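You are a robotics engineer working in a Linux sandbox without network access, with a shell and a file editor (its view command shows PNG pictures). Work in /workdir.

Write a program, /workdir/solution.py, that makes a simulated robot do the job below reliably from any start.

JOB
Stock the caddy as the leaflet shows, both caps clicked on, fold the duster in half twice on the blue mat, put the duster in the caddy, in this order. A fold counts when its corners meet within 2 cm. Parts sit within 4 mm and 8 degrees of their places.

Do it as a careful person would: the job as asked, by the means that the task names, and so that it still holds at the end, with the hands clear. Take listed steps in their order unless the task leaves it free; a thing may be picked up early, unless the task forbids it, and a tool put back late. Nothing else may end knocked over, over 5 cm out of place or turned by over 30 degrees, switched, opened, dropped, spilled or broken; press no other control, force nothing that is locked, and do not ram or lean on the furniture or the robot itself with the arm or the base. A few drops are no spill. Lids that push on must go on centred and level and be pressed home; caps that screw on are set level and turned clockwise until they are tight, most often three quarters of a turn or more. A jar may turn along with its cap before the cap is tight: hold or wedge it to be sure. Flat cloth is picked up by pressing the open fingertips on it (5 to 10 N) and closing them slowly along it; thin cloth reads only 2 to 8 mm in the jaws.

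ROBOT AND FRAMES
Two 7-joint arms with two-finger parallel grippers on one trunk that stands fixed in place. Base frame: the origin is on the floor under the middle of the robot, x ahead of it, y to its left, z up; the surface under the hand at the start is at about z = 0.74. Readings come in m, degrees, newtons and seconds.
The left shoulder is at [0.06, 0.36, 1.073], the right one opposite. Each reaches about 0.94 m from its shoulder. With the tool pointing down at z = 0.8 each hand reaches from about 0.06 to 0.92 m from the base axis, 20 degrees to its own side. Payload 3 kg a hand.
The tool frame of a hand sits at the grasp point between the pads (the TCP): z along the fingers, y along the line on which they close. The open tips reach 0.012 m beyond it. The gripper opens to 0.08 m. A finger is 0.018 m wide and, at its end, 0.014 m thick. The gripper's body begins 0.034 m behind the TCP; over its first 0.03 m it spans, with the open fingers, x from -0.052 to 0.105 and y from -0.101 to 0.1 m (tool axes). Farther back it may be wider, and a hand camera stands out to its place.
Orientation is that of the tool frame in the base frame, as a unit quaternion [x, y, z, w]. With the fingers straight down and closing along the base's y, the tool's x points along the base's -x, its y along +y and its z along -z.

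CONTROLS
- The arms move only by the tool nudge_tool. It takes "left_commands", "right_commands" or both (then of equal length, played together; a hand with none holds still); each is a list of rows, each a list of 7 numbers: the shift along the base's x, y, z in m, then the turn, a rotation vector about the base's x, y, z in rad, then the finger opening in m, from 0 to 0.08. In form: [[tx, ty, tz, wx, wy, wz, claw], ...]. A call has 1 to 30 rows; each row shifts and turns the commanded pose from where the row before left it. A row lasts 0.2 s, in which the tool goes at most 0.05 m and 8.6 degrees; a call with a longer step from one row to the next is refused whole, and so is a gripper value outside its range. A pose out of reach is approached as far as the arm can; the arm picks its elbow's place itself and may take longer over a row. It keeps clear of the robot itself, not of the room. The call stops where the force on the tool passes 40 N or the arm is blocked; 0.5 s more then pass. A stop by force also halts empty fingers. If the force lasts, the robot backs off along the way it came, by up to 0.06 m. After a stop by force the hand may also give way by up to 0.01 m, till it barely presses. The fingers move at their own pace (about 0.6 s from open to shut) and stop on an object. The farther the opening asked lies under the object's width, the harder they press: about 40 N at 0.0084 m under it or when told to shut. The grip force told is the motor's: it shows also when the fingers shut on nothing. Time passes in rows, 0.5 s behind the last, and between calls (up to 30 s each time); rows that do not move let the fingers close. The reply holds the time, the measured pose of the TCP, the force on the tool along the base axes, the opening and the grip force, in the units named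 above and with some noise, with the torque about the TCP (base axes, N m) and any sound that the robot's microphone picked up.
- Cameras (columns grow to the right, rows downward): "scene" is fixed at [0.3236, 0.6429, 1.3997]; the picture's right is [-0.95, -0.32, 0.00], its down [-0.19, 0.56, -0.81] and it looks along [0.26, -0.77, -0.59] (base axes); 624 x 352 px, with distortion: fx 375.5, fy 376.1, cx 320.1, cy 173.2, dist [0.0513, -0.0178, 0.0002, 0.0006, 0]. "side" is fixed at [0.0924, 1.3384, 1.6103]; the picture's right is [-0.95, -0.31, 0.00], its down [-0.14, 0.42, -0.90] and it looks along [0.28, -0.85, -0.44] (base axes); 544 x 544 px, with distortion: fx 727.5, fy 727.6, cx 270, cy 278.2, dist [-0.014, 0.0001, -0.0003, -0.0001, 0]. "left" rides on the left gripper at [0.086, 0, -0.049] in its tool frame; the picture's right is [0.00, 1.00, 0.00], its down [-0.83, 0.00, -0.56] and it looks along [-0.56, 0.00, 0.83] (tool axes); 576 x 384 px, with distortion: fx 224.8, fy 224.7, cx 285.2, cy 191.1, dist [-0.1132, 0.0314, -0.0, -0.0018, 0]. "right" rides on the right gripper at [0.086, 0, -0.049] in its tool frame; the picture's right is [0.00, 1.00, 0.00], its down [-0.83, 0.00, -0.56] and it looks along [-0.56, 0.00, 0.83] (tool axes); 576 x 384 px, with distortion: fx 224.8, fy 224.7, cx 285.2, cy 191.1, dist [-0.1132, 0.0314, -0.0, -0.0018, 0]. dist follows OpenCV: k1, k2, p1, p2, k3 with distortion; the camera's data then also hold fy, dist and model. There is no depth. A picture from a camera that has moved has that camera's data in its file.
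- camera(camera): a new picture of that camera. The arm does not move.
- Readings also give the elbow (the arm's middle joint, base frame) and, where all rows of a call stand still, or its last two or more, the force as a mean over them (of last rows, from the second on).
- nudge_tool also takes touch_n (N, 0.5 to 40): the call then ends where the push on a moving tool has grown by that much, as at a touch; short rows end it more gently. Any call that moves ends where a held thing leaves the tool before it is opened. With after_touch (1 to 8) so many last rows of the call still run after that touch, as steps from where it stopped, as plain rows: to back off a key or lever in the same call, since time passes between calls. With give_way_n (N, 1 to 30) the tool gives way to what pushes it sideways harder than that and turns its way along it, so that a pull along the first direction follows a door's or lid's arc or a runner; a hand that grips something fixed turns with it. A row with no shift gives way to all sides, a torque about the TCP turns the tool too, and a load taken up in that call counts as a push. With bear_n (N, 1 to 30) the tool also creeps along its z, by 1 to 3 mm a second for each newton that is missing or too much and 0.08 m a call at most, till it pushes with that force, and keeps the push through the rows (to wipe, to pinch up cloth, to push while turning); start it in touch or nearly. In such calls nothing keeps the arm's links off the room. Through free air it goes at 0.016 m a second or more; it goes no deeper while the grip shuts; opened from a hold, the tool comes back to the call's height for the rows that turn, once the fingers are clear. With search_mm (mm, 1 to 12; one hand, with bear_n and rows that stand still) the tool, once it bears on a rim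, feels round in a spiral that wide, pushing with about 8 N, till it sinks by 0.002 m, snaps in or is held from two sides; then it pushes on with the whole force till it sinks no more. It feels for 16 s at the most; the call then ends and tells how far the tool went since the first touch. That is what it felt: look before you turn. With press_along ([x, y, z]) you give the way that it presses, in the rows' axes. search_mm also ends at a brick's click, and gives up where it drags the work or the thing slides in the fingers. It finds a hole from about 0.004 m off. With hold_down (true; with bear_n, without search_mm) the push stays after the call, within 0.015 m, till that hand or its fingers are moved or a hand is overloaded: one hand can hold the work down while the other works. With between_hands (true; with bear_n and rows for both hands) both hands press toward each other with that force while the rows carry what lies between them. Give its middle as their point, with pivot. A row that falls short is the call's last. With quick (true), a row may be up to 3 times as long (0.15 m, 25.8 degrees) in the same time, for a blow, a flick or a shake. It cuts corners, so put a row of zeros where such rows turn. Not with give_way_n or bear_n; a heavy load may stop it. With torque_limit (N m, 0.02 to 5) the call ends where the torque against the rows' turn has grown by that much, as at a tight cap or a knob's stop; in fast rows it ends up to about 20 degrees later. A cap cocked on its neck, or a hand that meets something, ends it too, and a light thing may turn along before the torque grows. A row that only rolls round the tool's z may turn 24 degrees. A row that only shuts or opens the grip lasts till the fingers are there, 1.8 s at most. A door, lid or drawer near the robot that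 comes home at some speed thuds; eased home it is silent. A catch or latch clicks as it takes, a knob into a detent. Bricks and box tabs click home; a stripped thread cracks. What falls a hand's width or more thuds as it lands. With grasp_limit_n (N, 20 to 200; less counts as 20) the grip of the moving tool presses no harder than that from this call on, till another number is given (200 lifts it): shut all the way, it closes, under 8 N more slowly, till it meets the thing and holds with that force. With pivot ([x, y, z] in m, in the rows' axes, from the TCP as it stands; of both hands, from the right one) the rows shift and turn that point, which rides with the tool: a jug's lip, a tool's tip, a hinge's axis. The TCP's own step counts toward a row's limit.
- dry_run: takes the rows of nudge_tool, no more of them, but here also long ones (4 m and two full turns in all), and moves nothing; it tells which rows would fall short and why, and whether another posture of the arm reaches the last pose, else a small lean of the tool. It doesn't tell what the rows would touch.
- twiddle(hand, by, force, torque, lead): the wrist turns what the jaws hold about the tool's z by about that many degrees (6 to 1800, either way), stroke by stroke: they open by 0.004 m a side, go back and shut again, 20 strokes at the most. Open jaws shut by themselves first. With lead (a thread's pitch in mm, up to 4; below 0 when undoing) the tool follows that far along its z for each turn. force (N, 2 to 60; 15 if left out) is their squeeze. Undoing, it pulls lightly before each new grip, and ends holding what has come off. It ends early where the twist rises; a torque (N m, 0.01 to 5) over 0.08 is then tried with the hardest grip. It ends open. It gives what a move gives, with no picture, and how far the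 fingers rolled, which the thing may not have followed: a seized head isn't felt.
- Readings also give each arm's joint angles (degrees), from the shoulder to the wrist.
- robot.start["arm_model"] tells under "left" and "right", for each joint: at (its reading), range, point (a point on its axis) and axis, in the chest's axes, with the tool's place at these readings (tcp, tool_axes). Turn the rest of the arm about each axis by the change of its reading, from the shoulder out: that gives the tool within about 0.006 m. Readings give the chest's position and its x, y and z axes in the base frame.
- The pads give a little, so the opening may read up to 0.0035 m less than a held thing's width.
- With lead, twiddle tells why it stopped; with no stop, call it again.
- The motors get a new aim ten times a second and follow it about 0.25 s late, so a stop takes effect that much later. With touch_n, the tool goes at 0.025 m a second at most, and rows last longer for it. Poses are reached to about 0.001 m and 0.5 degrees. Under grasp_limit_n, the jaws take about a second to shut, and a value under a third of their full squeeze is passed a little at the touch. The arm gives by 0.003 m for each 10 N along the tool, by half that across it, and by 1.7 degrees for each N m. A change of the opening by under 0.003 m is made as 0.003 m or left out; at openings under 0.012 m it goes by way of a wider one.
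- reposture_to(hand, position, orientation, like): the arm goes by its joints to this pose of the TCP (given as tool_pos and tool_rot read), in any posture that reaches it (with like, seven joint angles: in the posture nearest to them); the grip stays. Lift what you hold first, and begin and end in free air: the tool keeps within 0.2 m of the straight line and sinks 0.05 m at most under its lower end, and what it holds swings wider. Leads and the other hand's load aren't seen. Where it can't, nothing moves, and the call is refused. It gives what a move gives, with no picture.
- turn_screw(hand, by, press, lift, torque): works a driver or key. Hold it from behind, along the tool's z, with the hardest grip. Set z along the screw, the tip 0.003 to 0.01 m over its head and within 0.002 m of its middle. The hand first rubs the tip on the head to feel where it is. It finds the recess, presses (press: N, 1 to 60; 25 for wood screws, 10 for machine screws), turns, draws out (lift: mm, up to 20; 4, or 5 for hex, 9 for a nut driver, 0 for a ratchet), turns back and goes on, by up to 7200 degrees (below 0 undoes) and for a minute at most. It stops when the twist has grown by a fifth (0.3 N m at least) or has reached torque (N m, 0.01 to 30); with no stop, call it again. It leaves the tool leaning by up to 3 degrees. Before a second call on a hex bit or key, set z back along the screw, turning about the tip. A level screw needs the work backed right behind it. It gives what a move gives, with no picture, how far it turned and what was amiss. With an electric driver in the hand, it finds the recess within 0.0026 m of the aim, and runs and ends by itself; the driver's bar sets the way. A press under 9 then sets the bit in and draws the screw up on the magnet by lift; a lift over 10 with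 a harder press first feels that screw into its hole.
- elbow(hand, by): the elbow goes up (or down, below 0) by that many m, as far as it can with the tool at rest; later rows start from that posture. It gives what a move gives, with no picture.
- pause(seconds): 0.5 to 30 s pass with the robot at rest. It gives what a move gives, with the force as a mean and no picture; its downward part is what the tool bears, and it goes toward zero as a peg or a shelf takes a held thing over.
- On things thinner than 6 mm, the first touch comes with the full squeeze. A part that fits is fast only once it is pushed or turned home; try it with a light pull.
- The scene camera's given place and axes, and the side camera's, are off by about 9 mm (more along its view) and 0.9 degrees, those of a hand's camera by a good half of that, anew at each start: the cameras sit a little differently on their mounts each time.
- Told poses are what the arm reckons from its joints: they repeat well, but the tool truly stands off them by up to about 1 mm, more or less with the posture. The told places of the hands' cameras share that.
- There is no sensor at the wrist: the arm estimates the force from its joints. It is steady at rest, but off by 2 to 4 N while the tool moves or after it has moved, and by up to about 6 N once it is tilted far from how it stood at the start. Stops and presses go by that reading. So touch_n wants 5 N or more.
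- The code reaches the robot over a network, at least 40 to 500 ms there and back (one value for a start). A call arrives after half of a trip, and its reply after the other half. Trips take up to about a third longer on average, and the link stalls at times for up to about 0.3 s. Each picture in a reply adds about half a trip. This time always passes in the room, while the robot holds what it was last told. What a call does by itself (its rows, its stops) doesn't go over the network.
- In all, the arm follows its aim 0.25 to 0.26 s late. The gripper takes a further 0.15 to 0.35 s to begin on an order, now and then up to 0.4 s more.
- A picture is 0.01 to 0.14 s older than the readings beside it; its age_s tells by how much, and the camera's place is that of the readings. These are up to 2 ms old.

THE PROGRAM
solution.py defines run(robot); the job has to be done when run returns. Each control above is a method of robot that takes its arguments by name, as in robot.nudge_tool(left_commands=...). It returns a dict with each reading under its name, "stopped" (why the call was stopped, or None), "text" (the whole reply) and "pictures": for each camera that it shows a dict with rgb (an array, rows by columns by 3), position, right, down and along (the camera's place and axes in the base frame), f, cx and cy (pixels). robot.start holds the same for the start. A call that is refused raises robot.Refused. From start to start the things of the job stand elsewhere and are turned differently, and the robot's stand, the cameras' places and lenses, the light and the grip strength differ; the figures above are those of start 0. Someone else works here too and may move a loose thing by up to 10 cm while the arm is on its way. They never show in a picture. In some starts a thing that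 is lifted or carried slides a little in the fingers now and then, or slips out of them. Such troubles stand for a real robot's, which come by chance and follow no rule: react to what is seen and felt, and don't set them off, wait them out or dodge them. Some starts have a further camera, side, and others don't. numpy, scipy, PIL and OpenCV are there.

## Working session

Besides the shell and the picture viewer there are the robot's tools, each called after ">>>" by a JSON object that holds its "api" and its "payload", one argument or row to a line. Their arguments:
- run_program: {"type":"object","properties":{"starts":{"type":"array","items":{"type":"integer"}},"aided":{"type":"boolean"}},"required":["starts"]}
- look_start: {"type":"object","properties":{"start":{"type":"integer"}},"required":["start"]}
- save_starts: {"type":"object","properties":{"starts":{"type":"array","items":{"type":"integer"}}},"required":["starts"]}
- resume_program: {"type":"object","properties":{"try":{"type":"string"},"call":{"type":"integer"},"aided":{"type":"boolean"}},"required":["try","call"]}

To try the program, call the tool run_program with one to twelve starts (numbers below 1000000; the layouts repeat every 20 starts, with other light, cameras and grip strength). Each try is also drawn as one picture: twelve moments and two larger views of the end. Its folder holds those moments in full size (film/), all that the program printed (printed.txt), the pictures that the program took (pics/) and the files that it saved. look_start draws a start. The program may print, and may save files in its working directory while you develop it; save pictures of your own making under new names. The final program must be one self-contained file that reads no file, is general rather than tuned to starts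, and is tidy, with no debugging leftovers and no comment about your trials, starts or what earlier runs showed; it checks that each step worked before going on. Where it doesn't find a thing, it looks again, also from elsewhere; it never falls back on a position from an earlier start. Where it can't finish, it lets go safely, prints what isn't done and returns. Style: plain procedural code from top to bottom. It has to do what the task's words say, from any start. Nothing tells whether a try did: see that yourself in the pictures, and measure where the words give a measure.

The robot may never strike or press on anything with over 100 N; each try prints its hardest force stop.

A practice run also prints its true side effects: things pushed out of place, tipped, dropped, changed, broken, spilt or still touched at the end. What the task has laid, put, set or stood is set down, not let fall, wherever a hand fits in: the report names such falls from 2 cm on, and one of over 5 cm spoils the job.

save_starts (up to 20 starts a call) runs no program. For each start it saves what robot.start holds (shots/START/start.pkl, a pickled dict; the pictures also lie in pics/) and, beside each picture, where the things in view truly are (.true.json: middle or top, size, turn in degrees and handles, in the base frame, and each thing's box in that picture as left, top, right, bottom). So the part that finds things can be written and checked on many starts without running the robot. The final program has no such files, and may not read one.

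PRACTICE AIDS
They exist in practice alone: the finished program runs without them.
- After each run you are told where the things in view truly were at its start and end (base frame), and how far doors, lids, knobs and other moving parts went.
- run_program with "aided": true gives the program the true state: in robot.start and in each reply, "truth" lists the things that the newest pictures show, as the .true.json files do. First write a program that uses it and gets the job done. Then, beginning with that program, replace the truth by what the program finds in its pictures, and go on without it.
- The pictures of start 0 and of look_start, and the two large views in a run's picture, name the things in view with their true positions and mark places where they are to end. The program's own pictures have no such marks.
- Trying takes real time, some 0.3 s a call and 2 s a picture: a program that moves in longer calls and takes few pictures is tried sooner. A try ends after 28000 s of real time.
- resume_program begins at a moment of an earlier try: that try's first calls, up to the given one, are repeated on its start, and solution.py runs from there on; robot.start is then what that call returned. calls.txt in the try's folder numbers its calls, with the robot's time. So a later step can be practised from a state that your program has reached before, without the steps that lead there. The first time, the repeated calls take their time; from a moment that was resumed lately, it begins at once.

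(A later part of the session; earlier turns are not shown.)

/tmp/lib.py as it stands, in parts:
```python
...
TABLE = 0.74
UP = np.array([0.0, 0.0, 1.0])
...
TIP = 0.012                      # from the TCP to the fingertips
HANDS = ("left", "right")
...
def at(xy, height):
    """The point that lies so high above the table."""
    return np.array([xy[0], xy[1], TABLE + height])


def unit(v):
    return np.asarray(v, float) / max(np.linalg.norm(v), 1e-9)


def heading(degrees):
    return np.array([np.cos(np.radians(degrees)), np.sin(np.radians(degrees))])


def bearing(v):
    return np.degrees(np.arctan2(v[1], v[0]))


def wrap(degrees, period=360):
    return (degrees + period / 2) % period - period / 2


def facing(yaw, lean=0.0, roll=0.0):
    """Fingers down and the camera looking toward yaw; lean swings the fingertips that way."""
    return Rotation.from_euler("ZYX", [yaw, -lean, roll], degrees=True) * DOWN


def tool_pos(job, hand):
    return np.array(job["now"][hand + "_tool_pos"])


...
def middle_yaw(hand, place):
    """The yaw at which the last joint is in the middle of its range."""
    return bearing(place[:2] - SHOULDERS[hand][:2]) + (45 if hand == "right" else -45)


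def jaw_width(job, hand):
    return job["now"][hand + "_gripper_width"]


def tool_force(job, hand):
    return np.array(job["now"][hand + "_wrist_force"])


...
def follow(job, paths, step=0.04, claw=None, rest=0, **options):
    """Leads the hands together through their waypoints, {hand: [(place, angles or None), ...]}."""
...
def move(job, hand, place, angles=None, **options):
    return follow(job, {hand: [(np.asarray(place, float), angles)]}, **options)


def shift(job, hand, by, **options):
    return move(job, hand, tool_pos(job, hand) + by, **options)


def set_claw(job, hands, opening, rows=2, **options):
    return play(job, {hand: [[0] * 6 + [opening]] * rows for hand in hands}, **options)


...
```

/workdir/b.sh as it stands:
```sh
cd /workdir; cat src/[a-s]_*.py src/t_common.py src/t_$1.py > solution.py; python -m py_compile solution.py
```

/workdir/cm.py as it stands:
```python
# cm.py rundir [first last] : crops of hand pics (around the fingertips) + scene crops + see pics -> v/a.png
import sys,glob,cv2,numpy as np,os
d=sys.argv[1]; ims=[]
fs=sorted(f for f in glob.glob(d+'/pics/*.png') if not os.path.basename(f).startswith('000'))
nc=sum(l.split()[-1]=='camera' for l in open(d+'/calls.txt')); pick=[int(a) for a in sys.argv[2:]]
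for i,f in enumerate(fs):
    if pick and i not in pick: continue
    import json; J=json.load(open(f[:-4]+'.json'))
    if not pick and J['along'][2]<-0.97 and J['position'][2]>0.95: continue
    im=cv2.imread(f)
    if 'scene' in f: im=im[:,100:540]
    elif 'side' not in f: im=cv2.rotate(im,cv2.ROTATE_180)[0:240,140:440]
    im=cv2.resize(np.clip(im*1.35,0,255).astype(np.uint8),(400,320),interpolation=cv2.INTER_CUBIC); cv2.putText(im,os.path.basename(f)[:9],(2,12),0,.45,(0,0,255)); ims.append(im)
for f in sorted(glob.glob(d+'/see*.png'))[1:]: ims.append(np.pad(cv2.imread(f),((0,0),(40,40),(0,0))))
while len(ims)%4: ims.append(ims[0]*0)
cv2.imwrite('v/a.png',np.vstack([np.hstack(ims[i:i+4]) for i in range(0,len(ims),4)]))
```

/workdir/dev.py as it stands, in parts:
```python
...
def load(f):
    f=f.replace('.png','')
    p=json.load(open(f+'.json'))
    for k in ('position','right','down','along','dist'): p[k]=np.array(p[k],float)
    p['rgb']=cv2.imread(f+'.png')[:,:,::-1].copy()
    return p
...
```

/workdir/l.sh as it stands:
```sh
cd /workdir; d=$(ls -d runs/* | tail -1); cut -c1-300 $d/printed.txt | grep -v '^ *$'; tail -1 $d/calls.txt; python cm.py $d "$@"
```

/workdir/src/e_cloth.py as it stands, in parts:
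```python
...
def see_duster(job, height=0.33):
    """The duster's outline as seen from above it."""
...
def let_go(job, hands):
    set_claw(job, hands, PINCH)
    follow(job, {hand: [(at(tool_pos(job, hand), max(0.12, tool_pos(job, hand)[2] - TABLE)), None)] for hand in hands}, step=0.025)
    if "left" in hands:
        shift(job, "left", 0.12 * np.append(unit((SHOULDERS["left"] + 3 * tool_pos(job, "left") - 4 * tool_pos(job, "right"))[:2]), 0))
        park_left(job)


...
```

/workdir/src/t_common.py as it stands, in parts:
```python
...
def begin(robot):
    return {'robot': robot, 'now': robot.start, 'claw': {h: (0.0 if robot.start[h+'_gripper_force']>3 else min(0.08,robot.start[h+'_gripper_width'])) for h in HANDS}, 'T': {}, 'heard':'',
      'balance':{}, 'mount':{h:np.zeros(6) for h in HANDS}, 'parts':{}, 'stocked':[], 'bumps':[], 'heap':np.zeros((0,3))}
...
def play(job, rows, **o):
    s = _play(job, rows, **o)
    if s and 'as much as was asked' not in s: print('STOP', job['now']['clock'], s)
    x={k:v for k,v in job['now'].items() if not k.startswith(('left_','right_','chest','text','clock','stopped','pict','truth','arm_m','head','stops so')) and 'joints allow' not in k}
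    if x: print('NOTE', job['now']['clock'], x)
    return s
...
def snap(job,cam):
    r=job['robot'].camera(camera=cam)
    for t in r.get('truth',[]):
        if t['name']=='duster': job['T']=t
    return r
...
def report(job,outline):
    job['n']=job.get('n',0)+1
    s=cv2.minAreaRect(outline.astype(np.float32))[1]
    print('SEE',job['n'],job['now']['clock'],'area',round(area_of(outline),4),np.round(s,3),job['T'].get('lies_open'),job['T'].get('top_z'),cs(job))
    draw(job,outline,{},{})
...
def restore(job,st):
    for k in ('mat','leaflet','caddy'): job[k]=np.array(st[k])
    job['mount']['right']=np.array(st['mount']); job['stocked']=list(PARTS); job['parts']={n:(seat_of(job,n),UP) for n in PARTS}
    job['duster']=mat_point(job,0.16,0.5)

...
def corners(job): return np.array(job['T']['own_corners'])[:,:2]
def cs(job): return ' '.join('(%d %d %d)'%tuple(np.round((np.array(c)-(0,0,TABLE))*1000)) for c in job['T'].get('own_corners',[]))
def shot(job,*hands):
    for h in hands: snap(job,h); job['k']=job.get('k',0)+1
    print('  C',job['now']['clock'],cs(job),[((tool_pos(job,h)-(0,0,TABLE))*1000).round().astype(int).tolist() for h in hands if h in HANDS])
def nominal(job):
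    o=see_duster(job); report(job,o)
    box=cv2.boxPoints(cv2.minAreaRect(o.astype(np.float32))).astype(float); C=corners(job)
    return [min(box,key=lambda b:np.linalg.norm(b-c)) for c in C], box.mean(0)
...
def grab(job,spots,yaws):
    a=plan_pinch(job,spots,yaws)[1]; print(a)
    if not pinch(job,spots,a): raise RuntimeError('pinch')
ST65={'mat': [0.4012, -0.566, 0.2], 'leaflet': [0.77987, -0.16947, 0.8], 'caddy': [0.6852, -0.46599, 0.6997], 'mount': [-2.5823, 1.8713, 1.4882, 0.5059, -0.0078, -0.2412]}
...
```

>>> {"api": "resume_program", "payload": {
  "try": "020_start65",
  "call": 220,
  "aided": true
}}

```text
start 65: the program ran to its end; ended at 693 s after 52 calls; force stops 0; side effects: none; picture: runs/022_start65/film.png
truly, at the start (base frame, m): screen spray middle [0.819, -0.482, 0.788], turned -98.0 degrees; swab tube middle [0.695, -0.198, 0.775], turned 139.0 degrees; dusting brush middle [0.663, -0.335, 0.777], turned 90.0 degrees; key cleaner middle [0.749, -0.282, 0.78], turned -85.0 degrees; spray cap middle [0.652, -0.29, 0.753], turned -135.0 degrees; tube cap middle [0.475, -0.269, 0.748], turned -12.0 degrees; duster middle [0.547, -0.052, 0.767], its own corners [[0.5, -0.048, 0.742], [0.496, -0.127, 0.741], [0.484, -0.119, 0.741], [0.578, 0.054, 0.741]], 18% lying open; blue mat top [0.747, -0.207, 0.74], turned -90.0 degrees; caddy top [0.561, -0.468, 0.744], turned -89.0 degrees; caddy leaflet middle [0.876, -0.169, 0.873], turned -90.0 degrees; keyboard middle [0.29, -0.758, 1.044], turned -180.0 degrees; postal box lid flap middle [0.602, 0.25, 0.741], turned to 0.0 degrees (shut 90.0, open 0.0); caddy middle [0.593, -0.468, 0.752], turned -89.0 degrees
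truly, at the end (base frame, m): screen spray middle [0.685, -0.4, 0.792], turned -101.0 degrees; swab tube middle [0.686, -0.452, 0.779], turned 140.0 degrees; dusting brush middle [0.686, -0.499, 0.781], turned -29.0 degrees; key cleaner middle [0.686, -0.538, 0.784], turned -2.0 degrees; spray cap middle [0.685, -0.4, 0.831], turned -139.0 degrees; tube cap middle [0.686, -0.452, 0.815], turned -2.0 degrees; duster middle [0.637, 0.072, 0.751], its own corners [[0.704, 0.086, 0.741], [0.656, 0.064, 0.782], [0.651, 0.081, 0.741], [0.646, 0.127, 0.75]], 32% lying open; blue mat top [0.747, -0.207, 0.74], turned -90.0 degrees; caddy top [0.561, -0.468, 0.744], turned -89.0 degrees; postal box right lid wing middle [0.49, 0.344, 0.741], turned to 0.0 degrees (shut 90.0, open 0.0); postal box right back ear middle [0.48, 0.45, 0.741], turned to 0.0 degrees (shut 90.0, open 0.0); postal box lid middle [0.602, 0.347, 0.741], turned to 0.0 degrees (shut 90.0, open 0.0); postal box back wall middle [0.602, 0.449, 0.741], turned to -0.0 degrees (shut 90.0, open 0.0); postal box right side middle [0.48, 0.557, 0.741], turned to 0.0 degrees (shut 90.0, open 0.0); postal box lid flap middle [0.602, 0.25, 0.741], turned to 0.0 degrees (shut 90.0, open 0.0); postal box middle [0.602, 0.557, 0.741], turned -180.0 degrees
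truly, parts that move: postal box lid flap turns from 90 (shut) to 0 (open) degrees: 0 at the start, 0 to 0 on the way, 0 at the end; postal box right lid wing turns from 90 (shut) to 0 (open) degrees: 0 at the start, 0 to 0 on the way, 0 at the end; postal box right back ear turns from 90 (shut) to 0 (open) degrees: 0 at the start, 0 to 0 on the way, 0 at the end; postal box lid turns from 90 (shut) to 0 (open) degrees: 0 at the start, 0 to 0 on the way, 0 at the end; postal box back wall turns from 90 (shut) to 0 (open) degrees: -0 at the start, -0 to -0 on the way, -0 at the end; postal box right side turns from 90 (shut) to 0 (open) degrees: 0 at the start, 0 to 0 on the way, 0 at the end; postal box left lid wing turns from 90 (shut) to 0 (open) degrees: 0 at the start, 0 to 0 on the way, 0 at the end; postal box left back ear turns from 90 (shut) to 0 (open) degrees: 0 at the start, 0 to 0 on the way, 0 at the end
```

```bash
cd /workdir; sh l.sh | cut -c1-170 | head -40
```

```text
SEE 1 575.4 area 0.0726 [0.272 0.276] 0.97 0.756 (708 68 1) (707 -204 1) (449 -212 5) (442 57 5)
{'left': array([-90.,   0.]), 'right': array([90.,  0.])}
  pinched 598.8 [(0.0024, 23.2), (0.0023, 17.4)]
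  C 603.5 (745 109 263) (751 -164 269) (742 -172 46) (737 99 48) [[739, -149, 290]]
  C 608.1 (544 108 89) (552 -164 94) (694 -170 10) (688 97 9) [[540, -150, 115]]
  C 611.0 (654 99 2) (668 -173 7) (695 -171 10) (688 97 10) [[656, -158, 28]]
  C 616.3 (658 96 4) (681 -175 3) (698 -170 10) (690 97 7) [[674, 84, 20], [680, -157, 15]]
SEE 2 633.1 area 0.0376 [0.139 0.288] 0.5 0.769 (655 96 4) (681 -175 3) (698 -170 10) (690 97 7)
{'right': array([0., 0.])}
  pinched 655.7 [(0.0019, 22.6)]
  C 657.3 (678 81 3) (662 -120 74) (699 -174 7) (689 96 6) [[628, -102, 100]]
  C 661.7 (712 5 69) (667 43 272) (652 36 73) (669 54 4) []
  C 667.3 (705 83 1) (667 -47 87) (650 70 6) (643 120 7) []
  C 670.1 (705 83 1) (664 46 38) (650 71 2) (643 120 7) [[629, 64, 34]]
  C 676.1 (703 85 1) (659 63 30) (651 80 1) (647 131 4) [[629, 88, 17]]
SEE 3 692.8 area 0.0237 [0.163 0.188] 0.32 0.782 (704 86 1) (656 64 42) (651 81 1) (646 127 10)
272 693.1 s camera
```

View /workdir/v/a.png

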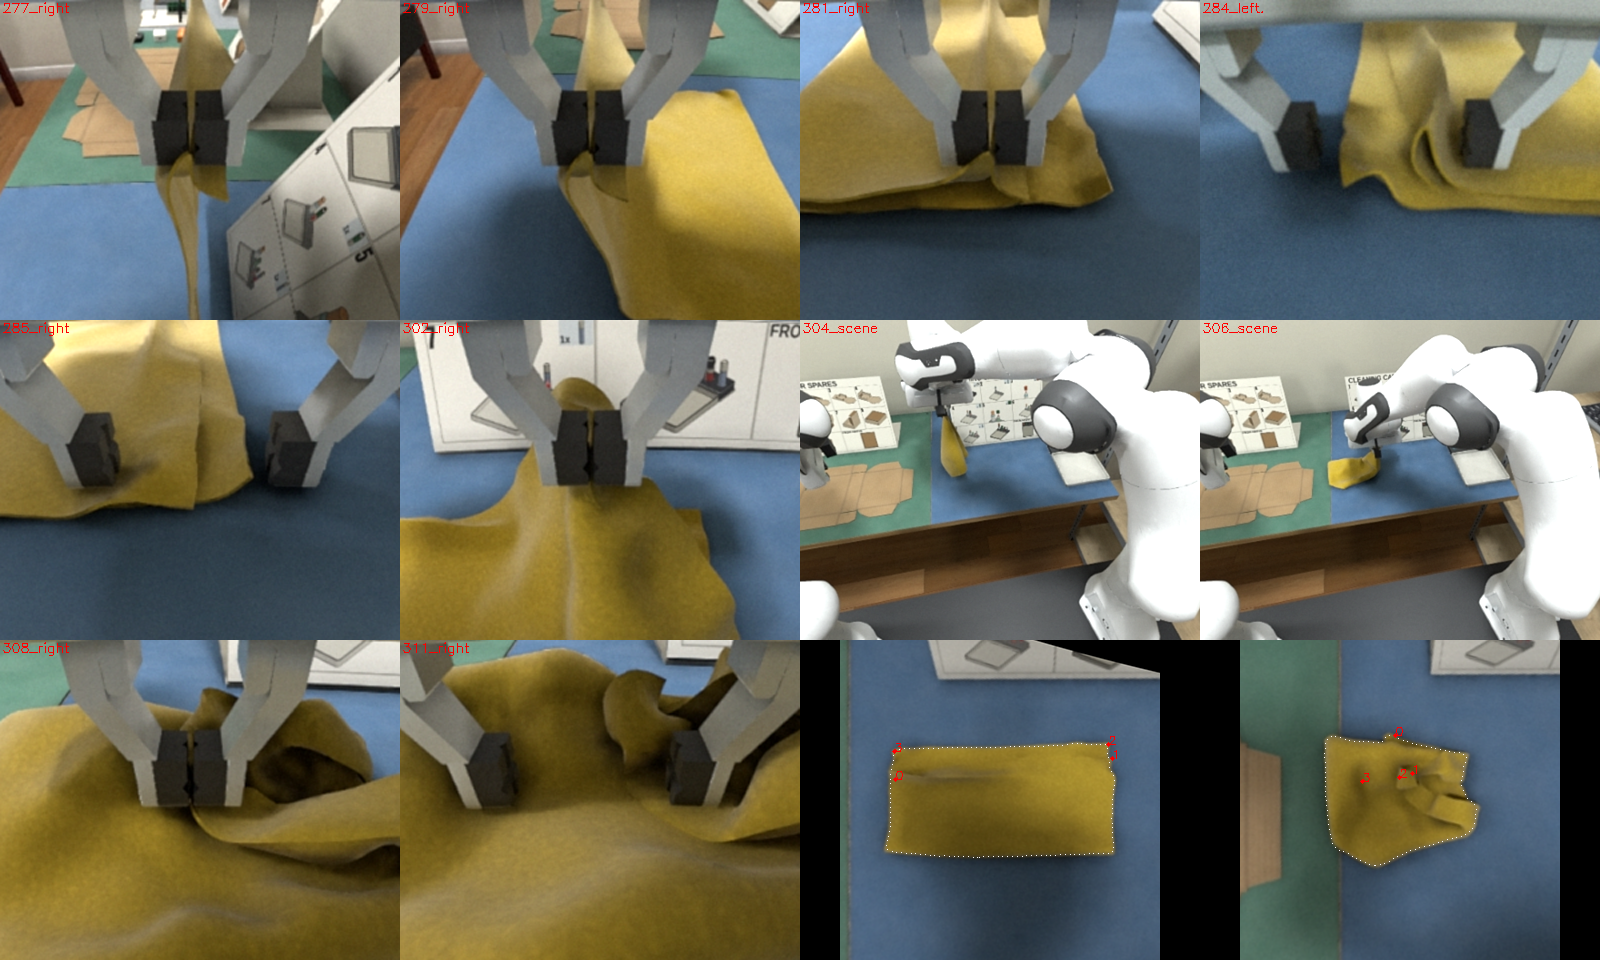

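```bash
cd /workdir; grep ' 633\.' runs/022_start65/calls.txt
cat > src/t_fold.py <<'EOF'

def scoop(job,edge,inward,depth,gap,roll,force,keep=True,rows=8):
    op=depth+gap; spot=edge+(depth-op/2)*inward
    mid=middle_yaw('right',at(spot,0)); yaw=mid+wrap(bearing(inward)+90-mid,180)
    ang=(yaw,0,roll*np.sign(heading(yaw+90)@inward))
    follow(job,{'right':[(at(spot,0.07),ang),(at(spot,0.03),ang)]},claw=op)
    move(job,'right',at(spot,TIP-0.002),step=0.005,touch_n=5); z0=tool_pos(job,'right')[2]
    play(job,{'right':[[0]*6+[op]]*2+[[*inward*keep*op/2/rows,1e-4,0,0,0,o] for o in np.linspace(op,0,rows+1)[1:]]+[[0]*7]},bear_n=force,grasp_limit_n=200)
    p=tool_pos(job,'right'); w0=jaw_width(job,'right')
    move(job,'right',at(p,0.06),step=0.02,rest=3); print('  z',round(z0-TABLE,4),round(p[2]-TABLE,4),'w',w0,jaw_width(job,'right')); shot(job,'right')
    move(job,'right',at(p,0.022),step=0.02); set_claw(job,['right'],0.05); shift(job,'right',0.04*UP); snap(job,'scene'); snap(job,'right'); print('  after',cs(job))
def run(robot):
    job = begin(robot); restore(job,ST65)
    job['duster']=np.array([0.63,-0.04]); X,Y=np.eye(2)
    o=see_duster(job); report(job,o)
    for side in (1,-1):
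        for roll,force in ((6,7),(12,5))[::side]:
            o=see_duster(job); report(job,o); x=corners(job)[1 if side==1 else 0,0]-0.018
            y=side*(side*o[np.abs(o[:,0]-x)<0.01,1]).min()
            print('scoop',side,roll); scoop(job,np.array([x,y]),side*Y,0.032,0.006,roll,force)
    for force,c,d in ((5,1,unit(Y-X)),(3,0,unit(-Y-X))):
        o=see_duster(job); report(job,o); C=corners(job)
        print('straddle',force); e=np.array([d[1],-d[0]]); tip=(C[c]+C[3-c])/2
        scoop(job,tip+0.026*d,e,0.04,0.04,0,force,False)
    report(job,see_duster(job))
    print(' '*2500)
EOF
sed -i "s/snap(job,'scene'); snap/snap/" src/t_fold.py; sh b.sh fold
```

```text
245 633.1 s nudge_tool
246 633.5 s camera
```

>>> {"api": "resume_program", "payload": {
  "try": "022_start65",
  "call": 246,
  "aided": true
}}

```text
start 65: the program ran to its end; ended at 813 s after 74 calls; force stops 0; side effects: none; picture: runs/023_start65/film.png
truly, at the start (base frame, m): screen spray middle [0.819, -0.482, 0.788], turned -98.0 degrees; swab tube middle [0.695, -0.198, 0.775], turned 139.0 degrees; dusting brush middle [0.663, -0.335, 0.777], turned 90.0 degrees; key cleaner middle [0.749, -0.282, 0.78], turned -85.0 degrees; spray cap middle [0.652, -0.29, 0.753], turned -135.0 degrees; tube cap middle [0.475, -0.269, 0.748], turned -12.0 degrees; duster middle [0.547, -0.052, 0.767], its own corners [[0.5, -0.048, 0.742], [0.496, -0.127, 0.741], [0.484, -0.119, 0.741], [0.578, 0.054, 0.741]], 18% lying open; blue mat top [0.747, -0.207, 0.74], turned -90.0 degrees; caddy top [0.561, -0.468, 0.744], turned -89.0 degrees; caddy leaflet middle [0.876, -0.169, 0.873], turned -90.0 degrees; keyboard middle [0.29, -0.758, 1.044], turned -180.0 degrees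; postal box lid flap middle [0.602, 0.25, 0.741], turned to 0.0 degrees (shut 90.0, open 0.0); caddy middle [0.593, -0.468, 0.752], turned -89.0 degrees
truly, at the end (base frame, m): screen spray middle [0.685, -0.4, 0.792], turned -101.0 degrees; swab tube middle [0.686, -0.452, 0.779], turned 140.0 degrees; dusting brush middle [0.686, -0.499, 0.781], turned -29.0 degrees; key cleaner middle [0.686, -0.538, 0.784], turned -2.0 degrees; spray cap middle [0.685, -0.4, 0.831], turned -139.0 degrees; tube cap middle [0.686, -0.452, 0.815], turned -2.0 degrees; duster middle [0.633, -0.044, 0.748], its own corners [[0.673, 0.065, 0.757], [0.688, -0.15, 0.752], [0.69, -0.179, 0.751], [0.703, 0.07, 0.745]], 41% lying open; blue mat top [0.747, -0.207, 0.74], turned -90.0 degrees; caddy top [0.561, -0.468, 0.744], turned -89.0 degrees; postal box right lid wing middle [0.49, 0.344, 0.741], turned to 0.0 degrees (shut 90.0, open 0.0); postal box right back ear middle [0.48, 0.45, 0.741], turned to 0.0 degrees (shut 90.0, open 0.0); postal box lid middle [0.602, 0.347, 0.741], turned to 0.0 degrees (shut 90.0, open 0.0); postal box back wall middle [0.602, 0.449, 0.741], turned to -0.0 degrees (shut 90.0, open 0.0); postal box right side middle [0.48, 0.557, 0.741], turned to 0.0 degrees (shut 90.0, open 0.0); postal box lid flap middle [0.602, 0.25, 0.741], turned to 0.0 degrees (shut 90.0, open 0.0); postal box middle [0.602, 0.557, 0.741], turned -180.0 degrees
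truly, parts that move: postal box lid flap turns from 90 (shut) to 0 (open) degrees: 0 at the start, 0 to 0 on the way, 0 at the end; postal box right lid wing turns from 90 (shut) to 0 (open) degrees: 0 at the start, 0 to 0 on the way, 0 at the end; postal box right back ear turns from 90 (shut) to 0 (open) degrees: 0 at the start, 0 to 0 on the way, 0 at the end; postal box lid turns from 90 (shut) to 0 (open) degrees: 0 at the start, 0 to 0 on the way, 0 at the end; postal box back wall turns from 90 (shut) to 0 (open) degrees: -0 at the start, -0 to -0 on the way, -0 at the end; postal box right side turns from 90 (shut) to 0 (open) degrees: 0 at the start, 0 to 0 on the way, 0 at the end; postal box left lid wing turns from 90 (shut) to 0 (open) degrees: 0 at the start, 0 to 0 on the way, 0 at the end; postal box left back ear turns from 90 (shut) to 0 (open) degrees: 0 at the start, 0 to 0 on the way, 0 at the end
```

```bash
cd /workdir; sh l.sh | grep -v SEE | cut -c1-150 | head -40; python - <<'EOF'
import glob,json,cv2,numpy as np
d='runs/023_start65'; ims=[]
for f in sorted(glob.glob(d+'/pics/*.png')):
    J=json.load(open(f[:-4]+'.json'))
    if J['position'][2]<0.95: ims.append(cv2.resize(np.clip(cv2.rotate(cv2.imread(f),cv2.ROTATE_180)[30:230,165:415]*1.4,0,255).astype(np.uint8),(275,220),interpolation=cv2.INTER_CUBIC))
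cv2.imwrite('v/a.png',np.vstack([np.hstack(ims[0::2]),np.hstack(ims[1::2])]))
EOF
```

```text
scoop 1 6
  z 0.0165 0.0153 w 0.0025 0.0025
  C 651.8 (659 95 4) (678 -146 45) (696 -170 7) (690 97 7) [[662, -145, 58]]
  after (659 95 4) (677 -154 4) (697 -169 9) (690 97 7)
scoop 1 12
  z 0.0195 0.0161 w 0.0031 0.0031
  C 679.8 (659 95 4) (677 -135 44) (698 -160 9) (690 97 7) [[659, -135, 58]]
  after (659 95 4) (676 -144 4) (697 -162 11) (690 97 7)
scoop -1 12
  z 0.0196 0.0164 w 0.0028 0.0028
  C 707.8 (657 90 29) (676 -144 4) (697 -162 11) (689 94 6) [[642, 70, 58]]
  after (649 87 3) (676 -144 4) (697 -162 11) (688 94 8)
scoop -1 6
  z 0.0165 0.0147 w 0.0061 0.0038
  C 735.5 (650 59 56) (675 -144 4) (697 -162 11) (682 83 54) [[631, 65, 58]]
  after (649 80 12) (675 -144 4) (697 -162 11) (685 99 4)
straddle 5
  z 0.0156 0.0155 w 0.0042 0.0042
  C 767.5 (671 59 4) (679 -131 69) (693 -171 55) (700 72 6) [[667, -135, 58]]
  after (671 59 4) (683 -153 24) (685 -180 6) (700 72 6)
straddle 3
  z 0.0161 0.0156 w 0.0028 0.0028
  C 800.7 (671 50 61) (688 -150 11) (690 -179 10) (703 69 4) [[667, 47, 60]]
  after (673 65 17) (688 -150 12) (690 -179 11) (703 70 5)
320 812.8 s camera
```

View /workdir/v/a.png

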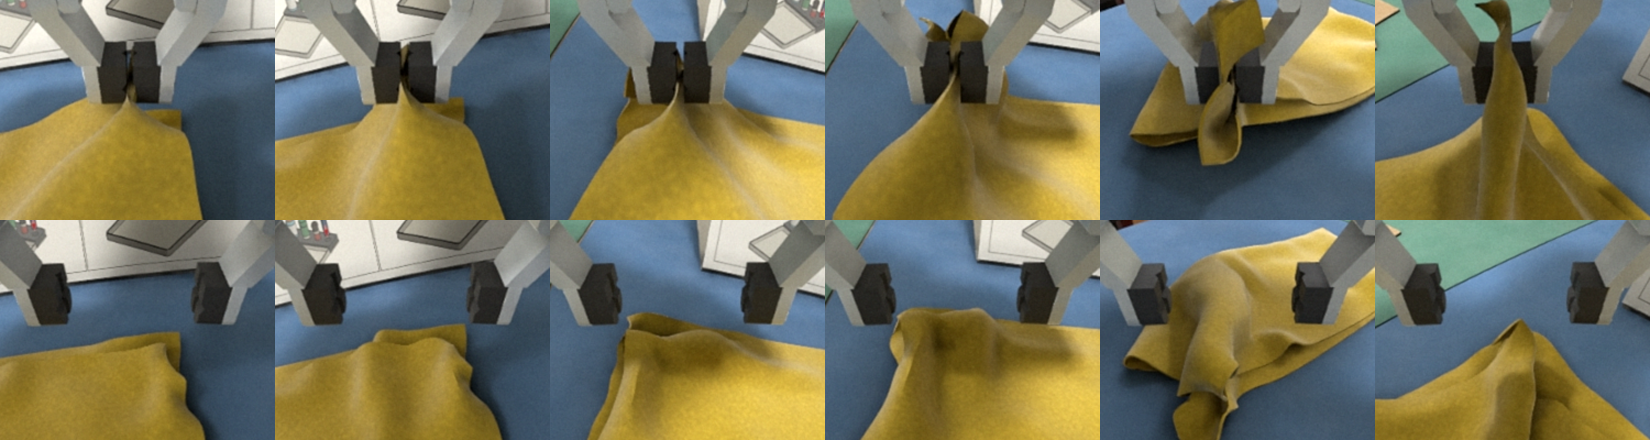

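```bash
cd /workdir; cat >> src/t_common.py <<'EOF'
def across(hand,spot,way,roll):
    mid=middle_yaw(hand,at(spot,0)); yaw=mid+wrap(bearing(way)+90-mid,180)
    return np.array([yaw,0,roll*np.sign(heading(yaw+90)@way)])
def sweep(job,starts,outs,tilt=1.5,force=4):
    ang={h:across(h,starts[h],outs[h],tilt) for h in starts}
    follow(job,{h:[(at(starts[h],0.06),ang[h])] for h in starts},claw=0.012,rest=2)
    follow(job,{h:[(at(starts[h],0.03),ang[h])] for h in starts})
    follow(job,{h:[(at(starts[h],TIP),ang[h])] for h in starts},step=0.005,touch_n=6)
    play(job,{h:[[0]*6+[0.012]]*4+[[*outs[h]*0.0034,0,0,0,0,o] for o in np.linspace(0.0188,0.08,10)]+[[0]*6+[0.08]] for h in starts},bear_n=force); shot(job,*starts)
    follow(job,{h:[(at(tool_pos(job,h),0.06),None)] for h in starts},step=0.02)
def scoop(job,hand,edge,inward,depth,gap=0.008,t2=0.0028,force=8,rows=10):
    def pose(op):
        roll=min(np.degrees(t2/(op+0.014)),5); spot=edge+(depth-op/2)*inward
        return at(spot,-op/2*np.radians(roll)),across(hand,edge,inward,roll)
    op=depth+gap; p,ang=pose(op)
    follow(job,{hand:[(p+0.07*UP,ang),(p+0.03*UP,ang)]},claw=op)
    move(job,hand,p+TIP*UP,step=0.005,touch_n=6)
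    play(job,{hand:[[0]*6+[op]]*5},bear_n=force); z0=tool_pos(job,hand)[2]; f0=tool_force(job,hand)[2]; t0=job['now'][hand+'_ft_torque']
    R=[]
    for o in np.linspace(op,0.004,rows+1)[1:]:
        q,b=pose(o); R.append([*(q-p),*(facing(*b)*facing(*ang).inv()).as_rotvec(),o]); p,ang=q,b
    play(job,{hand:[[0]*6+[op]]*3+R+[[0]*7]},bear_n=force,grasp_limit_n=200)
    p=tool_pos(job,hand); w0=jaw_width(job,hand); f1=tool_force(job,hand)[2]
    move(job,hand,at(p,0.06),step=0.02,rest=3); print('  z',round(z0-TABLE,4),round(p[2]-TABLE,4),'f',f0,f1,t0,'w',w0,jaw_width(job,hand)); shot(job,hand)
EOF
cat > src/t_fold.py <<'EOF'

def run(robot):
    job = begin(robot); restore(job,ST65)
    job['duster']=np.array([0.563,-0.069])
    X,Y=np.eye(2)
    try:
        N,m=nominal(job)
        u,v=unit(N[3]-N[0]),unit(N[1]-N[0])
        spots={'left':N[0]+0.025*u+0.02*v,'right':N[1]+0.025*u-0.02*v}
        goals={'left':N[3]-0.034*u+0.02*v,'right':N[2]-0.034*u-0.02*v}
        grab(job,spots,{'left':-90,'right':90})
        follow(job,{h:[(at(spots[h]+k*(goals[h]-spots[h]),z),None) for k,z in ((.25,.075),(.52,.11),(.8,.075),(1,.03))] for h in HANDS},step=0.02); shot(job,'right')
        set_claw(job,HANDS,0.03); follow(job,{h:[(at(goals[h],0.06),None)] for h in HANDS}); shot(job,'right')
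        sweep(job,{h:goals[h]-0.04*u for h in HANDS},dict.fromkeys(HANDS,u))
        let_go(job,HANDS)
        o=see_duster(job); report(job,o); C=corners(job)
        for edge,inward,depth in (((C[1]+C[2])/2-0.025*u,-v,0.045),((C[0]+C[3])/2-0.025*u,v,0.035),(C.mean(0),-u,0.045),((C[1]+C[2])/2-0.07*u,-v,0.045),((C[0]+C[3])/2-0.07*u,v,0.06)):
            o=see_duster(job); e=np.array([inward[1],-inward[0]]); near=o[np.abs((o-edge)@e)<0.008]; edge=edge+((near-edge)@inward).min()*inward
            scoop(job,'right',edge,inward,depth)
            move(job,'right',at(tool_pos(job,'right'),0.025),step=0.02); set_claw(job,['right'],0.04); shift(job,'right',0.04*UP)
            sweep(job,{'right':edge+0.08*inward},{'right':-inward})
        report(job,see_duster(job))
    except RuntimeError as e: print('FAILED',e)
    print(' '*2500)
EOF
sh b.sh fold; sed -i 's/(400,320)/(320,256)/; s/np.pad(cv2.imread(f),((0,0),(40,40),(0,0)))/cv2.imread(f)[32:288]/; s/%4/%5/; s/i:i+4/i:i+5/; s/len(ims),4)/len(ims),5)/' cm.py
```

```text
(no output)
```

>>> {"api": "resume_program", "payload": {
  "try": "020_start65",
  "call": 220,
  "aided": true
}}

```text
start 65: the program ran to its end; ended at 854 s after 126 calls; force stops 0; side effects: none; picture: runs/024_start65/film.png
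truly, at the start (base frame, m): screen spray middle [0.819, -0.482, 0.788], turned -98.0 degrees; swab tube middle [0.695, -0.198, 0.775], turned 139.0 degrees; dusting brush middle [0.663, -0.335, 0.777], turned 90.0 degrees; key cleaner middle [0.749, -0.282, 0.78], turned -85.0 degrees; spray cap middle [0.652, -0.29, 0.753], turned -135.0 degrees; tube cap middle [0.475, -0.269, 0.748], turned -12.0 degrees; duster middle [0.547, -0.052, 0.767], its own corners [[0.5, -0.048, 0.742], [0.496, -0.127, 0.741], [0.484, -0.119, 0.741], [0.578, 0.054, 0.741]], 18% lying open; blue mat top [0.747, -0.207, 0.74], turned -90.0 degrees; caddy top [0.561, -0.468, 0.744], turned -89.0 degrees; caddy leaflet middle [0.876, -0.169, 0.873], turned -90.0 degrees; keyboard middle [0.29, -0.758, 1.044], turned -180.0 degrees; postal box lid flap middle [0.602, 0.25, 0.741], turned to 0.0 degrees (shut 90.0, open 0.0); caddy middle [0.593, -0.468, 0.752], turned -89.0 degrees
truly, at the end (base frame, m): screen spray middle [0.685, -0.4, 0.792], turned -101.0 degrees; swab tube middle [0.686, -0.452, 0.779], turned 140.0 degrees; dusting brush middle [0.686, -0.499, 0.781], turned -29.0 degrees; key cleaner middle [0.686, -0.538, 0.784], turned -2.0 degrees; spray cap middle [0.685, -0.4, 0.831], turned -139.0 degrees; tube cap middle [0.686, -0.452, 0.815], turned -2.0 degrees; duster middle [0.497, -0.052, 0.744], its own corners [[0.421, 0.081, 0.741], [0.43, -0.19, 0.743], [0.448, -0.189, 0.741], [0.455, 0.055, 0.741]], 50% lying open; blue mat top [0.747, -0.207, 0.74], turned -90.0 degrees; caddy top [0.561, -0.468, 0.744], turned -89.0 degrees; postal box right lid wing middle [0.49, 0.344, 0.741], turned to 0.0 degrees (shut 90.0, open 0.0); postal box right back ear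 middle [0.48, 0.45, 0.741], turned to 0.0 degrees (shut 90.0, open 0.0); postal box lid middle [0.602, 0.347, 0.741], turned to 0.0 degrees (shut 90.0, open 0.0); postal box back wall middle [0.602, 0.449, 0.741], turned to -0.0 degrees (shut 90.0, open 0.0); postal box right side middle [0.48, 0.557, 0.741], turned to 0.0 degrees (shut 90.0, open 0.0); postal box lid flap middle [0.602, 0.25, 0.741], turned to 0.0 degrees (shut 90.0, open 0.0); postal box middle [0.602, 0.557, 0.741], turned -180.0 degrees
truly, parts that move: postal box lid flap turns from 90 (shut) to 0 (open) degrees: 0 at the start, 0 to 0 on the way, 0 at the end; postal box right lid wing turns from 90 (shut) to 0 (open) degrees: 0 at the start, 0 to 0 on the way, 0 at the end; postal box right back ear turns from 90 (shut) to 0 (open) degrees: 0 at the start, 0 to 0 on the way, 0 at the end; postal box lid turns from 90 (shut) to 0 (open) degrees: 0 at the start, 0 to 0 on the way, 0 at the end; postal box back wall turns from 90 (shut) to 0 (open) degrees: -0 at the start, -0 to -0 on the way, -0 at the end; postal box right side turns from 90 (shut) to 0 (open) degrees: 0 at the start, 0 to 0 on the way, 0 at the end; postal box left lid wing turns from 90 (shut) to 0 (open) degrees: 0 at the start, 0 to 0 on the way, 0 at the end; postal box left back ear turns from 90 (shut) to 0 (open) degrees: 0 at the start, 0 to 0 on the way, 0 at the end
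```

```bash
cd /workdir; sh l.sh | cut -c1-150 | head -40
```

```text
SEE 1 575.5 area 0.0726 [0.272 0.276] 0.97 0.756 (708 68 1) (707 -204 1) (449 -212 5) (442 57 5)
{'left': array([-90.,   0.]), 'right': array([90.,  0.])}
  pinched 601.5 [(0.0024, 22.9), (0.0, 0.0)]
  pinched 613.1 [(0.0024, 23.4), (0.0024, 22.6)]
  C 617.2 (477 63 5) (485 -205 4) (450 -212 4) (455 58 12) [[472, -191, 30]]
  C 620.6 (474 62 10) (479 -208 12) (447 -211 2) (452 58 9) [[472, -191, 60]]
  C 630.2 (422 61 4) (423 -211 5) (448 -211 1) (451 61 2) [[475, 44, 16], [480, -192, 16]]
SEE 2 651.4 area 0.0404 [0.282 0.149] 0.55 0.751 (423 60 8) (425 -210 11) (448 -211 1) (451 61 2)
  z 0.014 0.0146 f 8.0 4.8 [-0.04, -0.03, -0.02] w 0.0037 0.0037
  C 674.9 (421 55 9) (429 -184 57) (447 -173 46) (450 58 3) [[461, -172, 59]]
  C 687.9 (421 55 9) (423 -217 1) (449 -215 1) (450 58 3) [[461, -168, 16]]
  z 0.0141 0.0146 f 9.8 6.6 [0.1, -0.16, 0.06] w 0.0095 0.0094
  C 711.2 (426 34 67) (419 -213 1) (447 -213 1) (454 53 9) [[461, 26, 57]]
  C 729.1 (416 57 8) (419 -214 1) (447 -213 1) (445 57 1) [[463, 13, 16]]
  z 0.0142 0.0143 f 7.8 8.1 [-0.03, 0.17, 0.13] w 0.0022 0.0022
  C 753.5 (414 32 3) (415 -188 1) (446 -211 1) (444 55 5) [[461, -75, 58]]
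  C 766.6 (413 53 6) (412 -209 1) (446 -216 1) (445 59 3) [[465, -75, 15]]
  z 0.0134 0.0142 f 7.0 6.5 [-0.23, -0.21, -0.09] w 0.0038 0.0038
  C 789.9 (414 47 7) (426 -193 64) (446 -201 52) (445 54 3) [[506, -170, 57]]
  C 802.9 (415 46 7) (419 -220 4) (437 -220 1) (447 53 3) [[506, -166, 15]]
  z 0.0137 0.0139 f 7.5 8.1 [0.33, -0.1, 0.1] w 0.0038 0.0038
  C 830.0 (441 47 35) (421 -215 3) (439 -215 1) (477 30 27) [[509, -4, 56]]
  C 843.0 (426 83 1) (430 -190 3) (448 -189 1) (455 50 1) [[507, 8, 16]]
SEE 3 853.3 area 0.0366 [0.145 0.271] 0.5 0.762 (421 81 1) (430 -190 3) (448 -189 1) (455 55 1)
346 853.7 s camera
```

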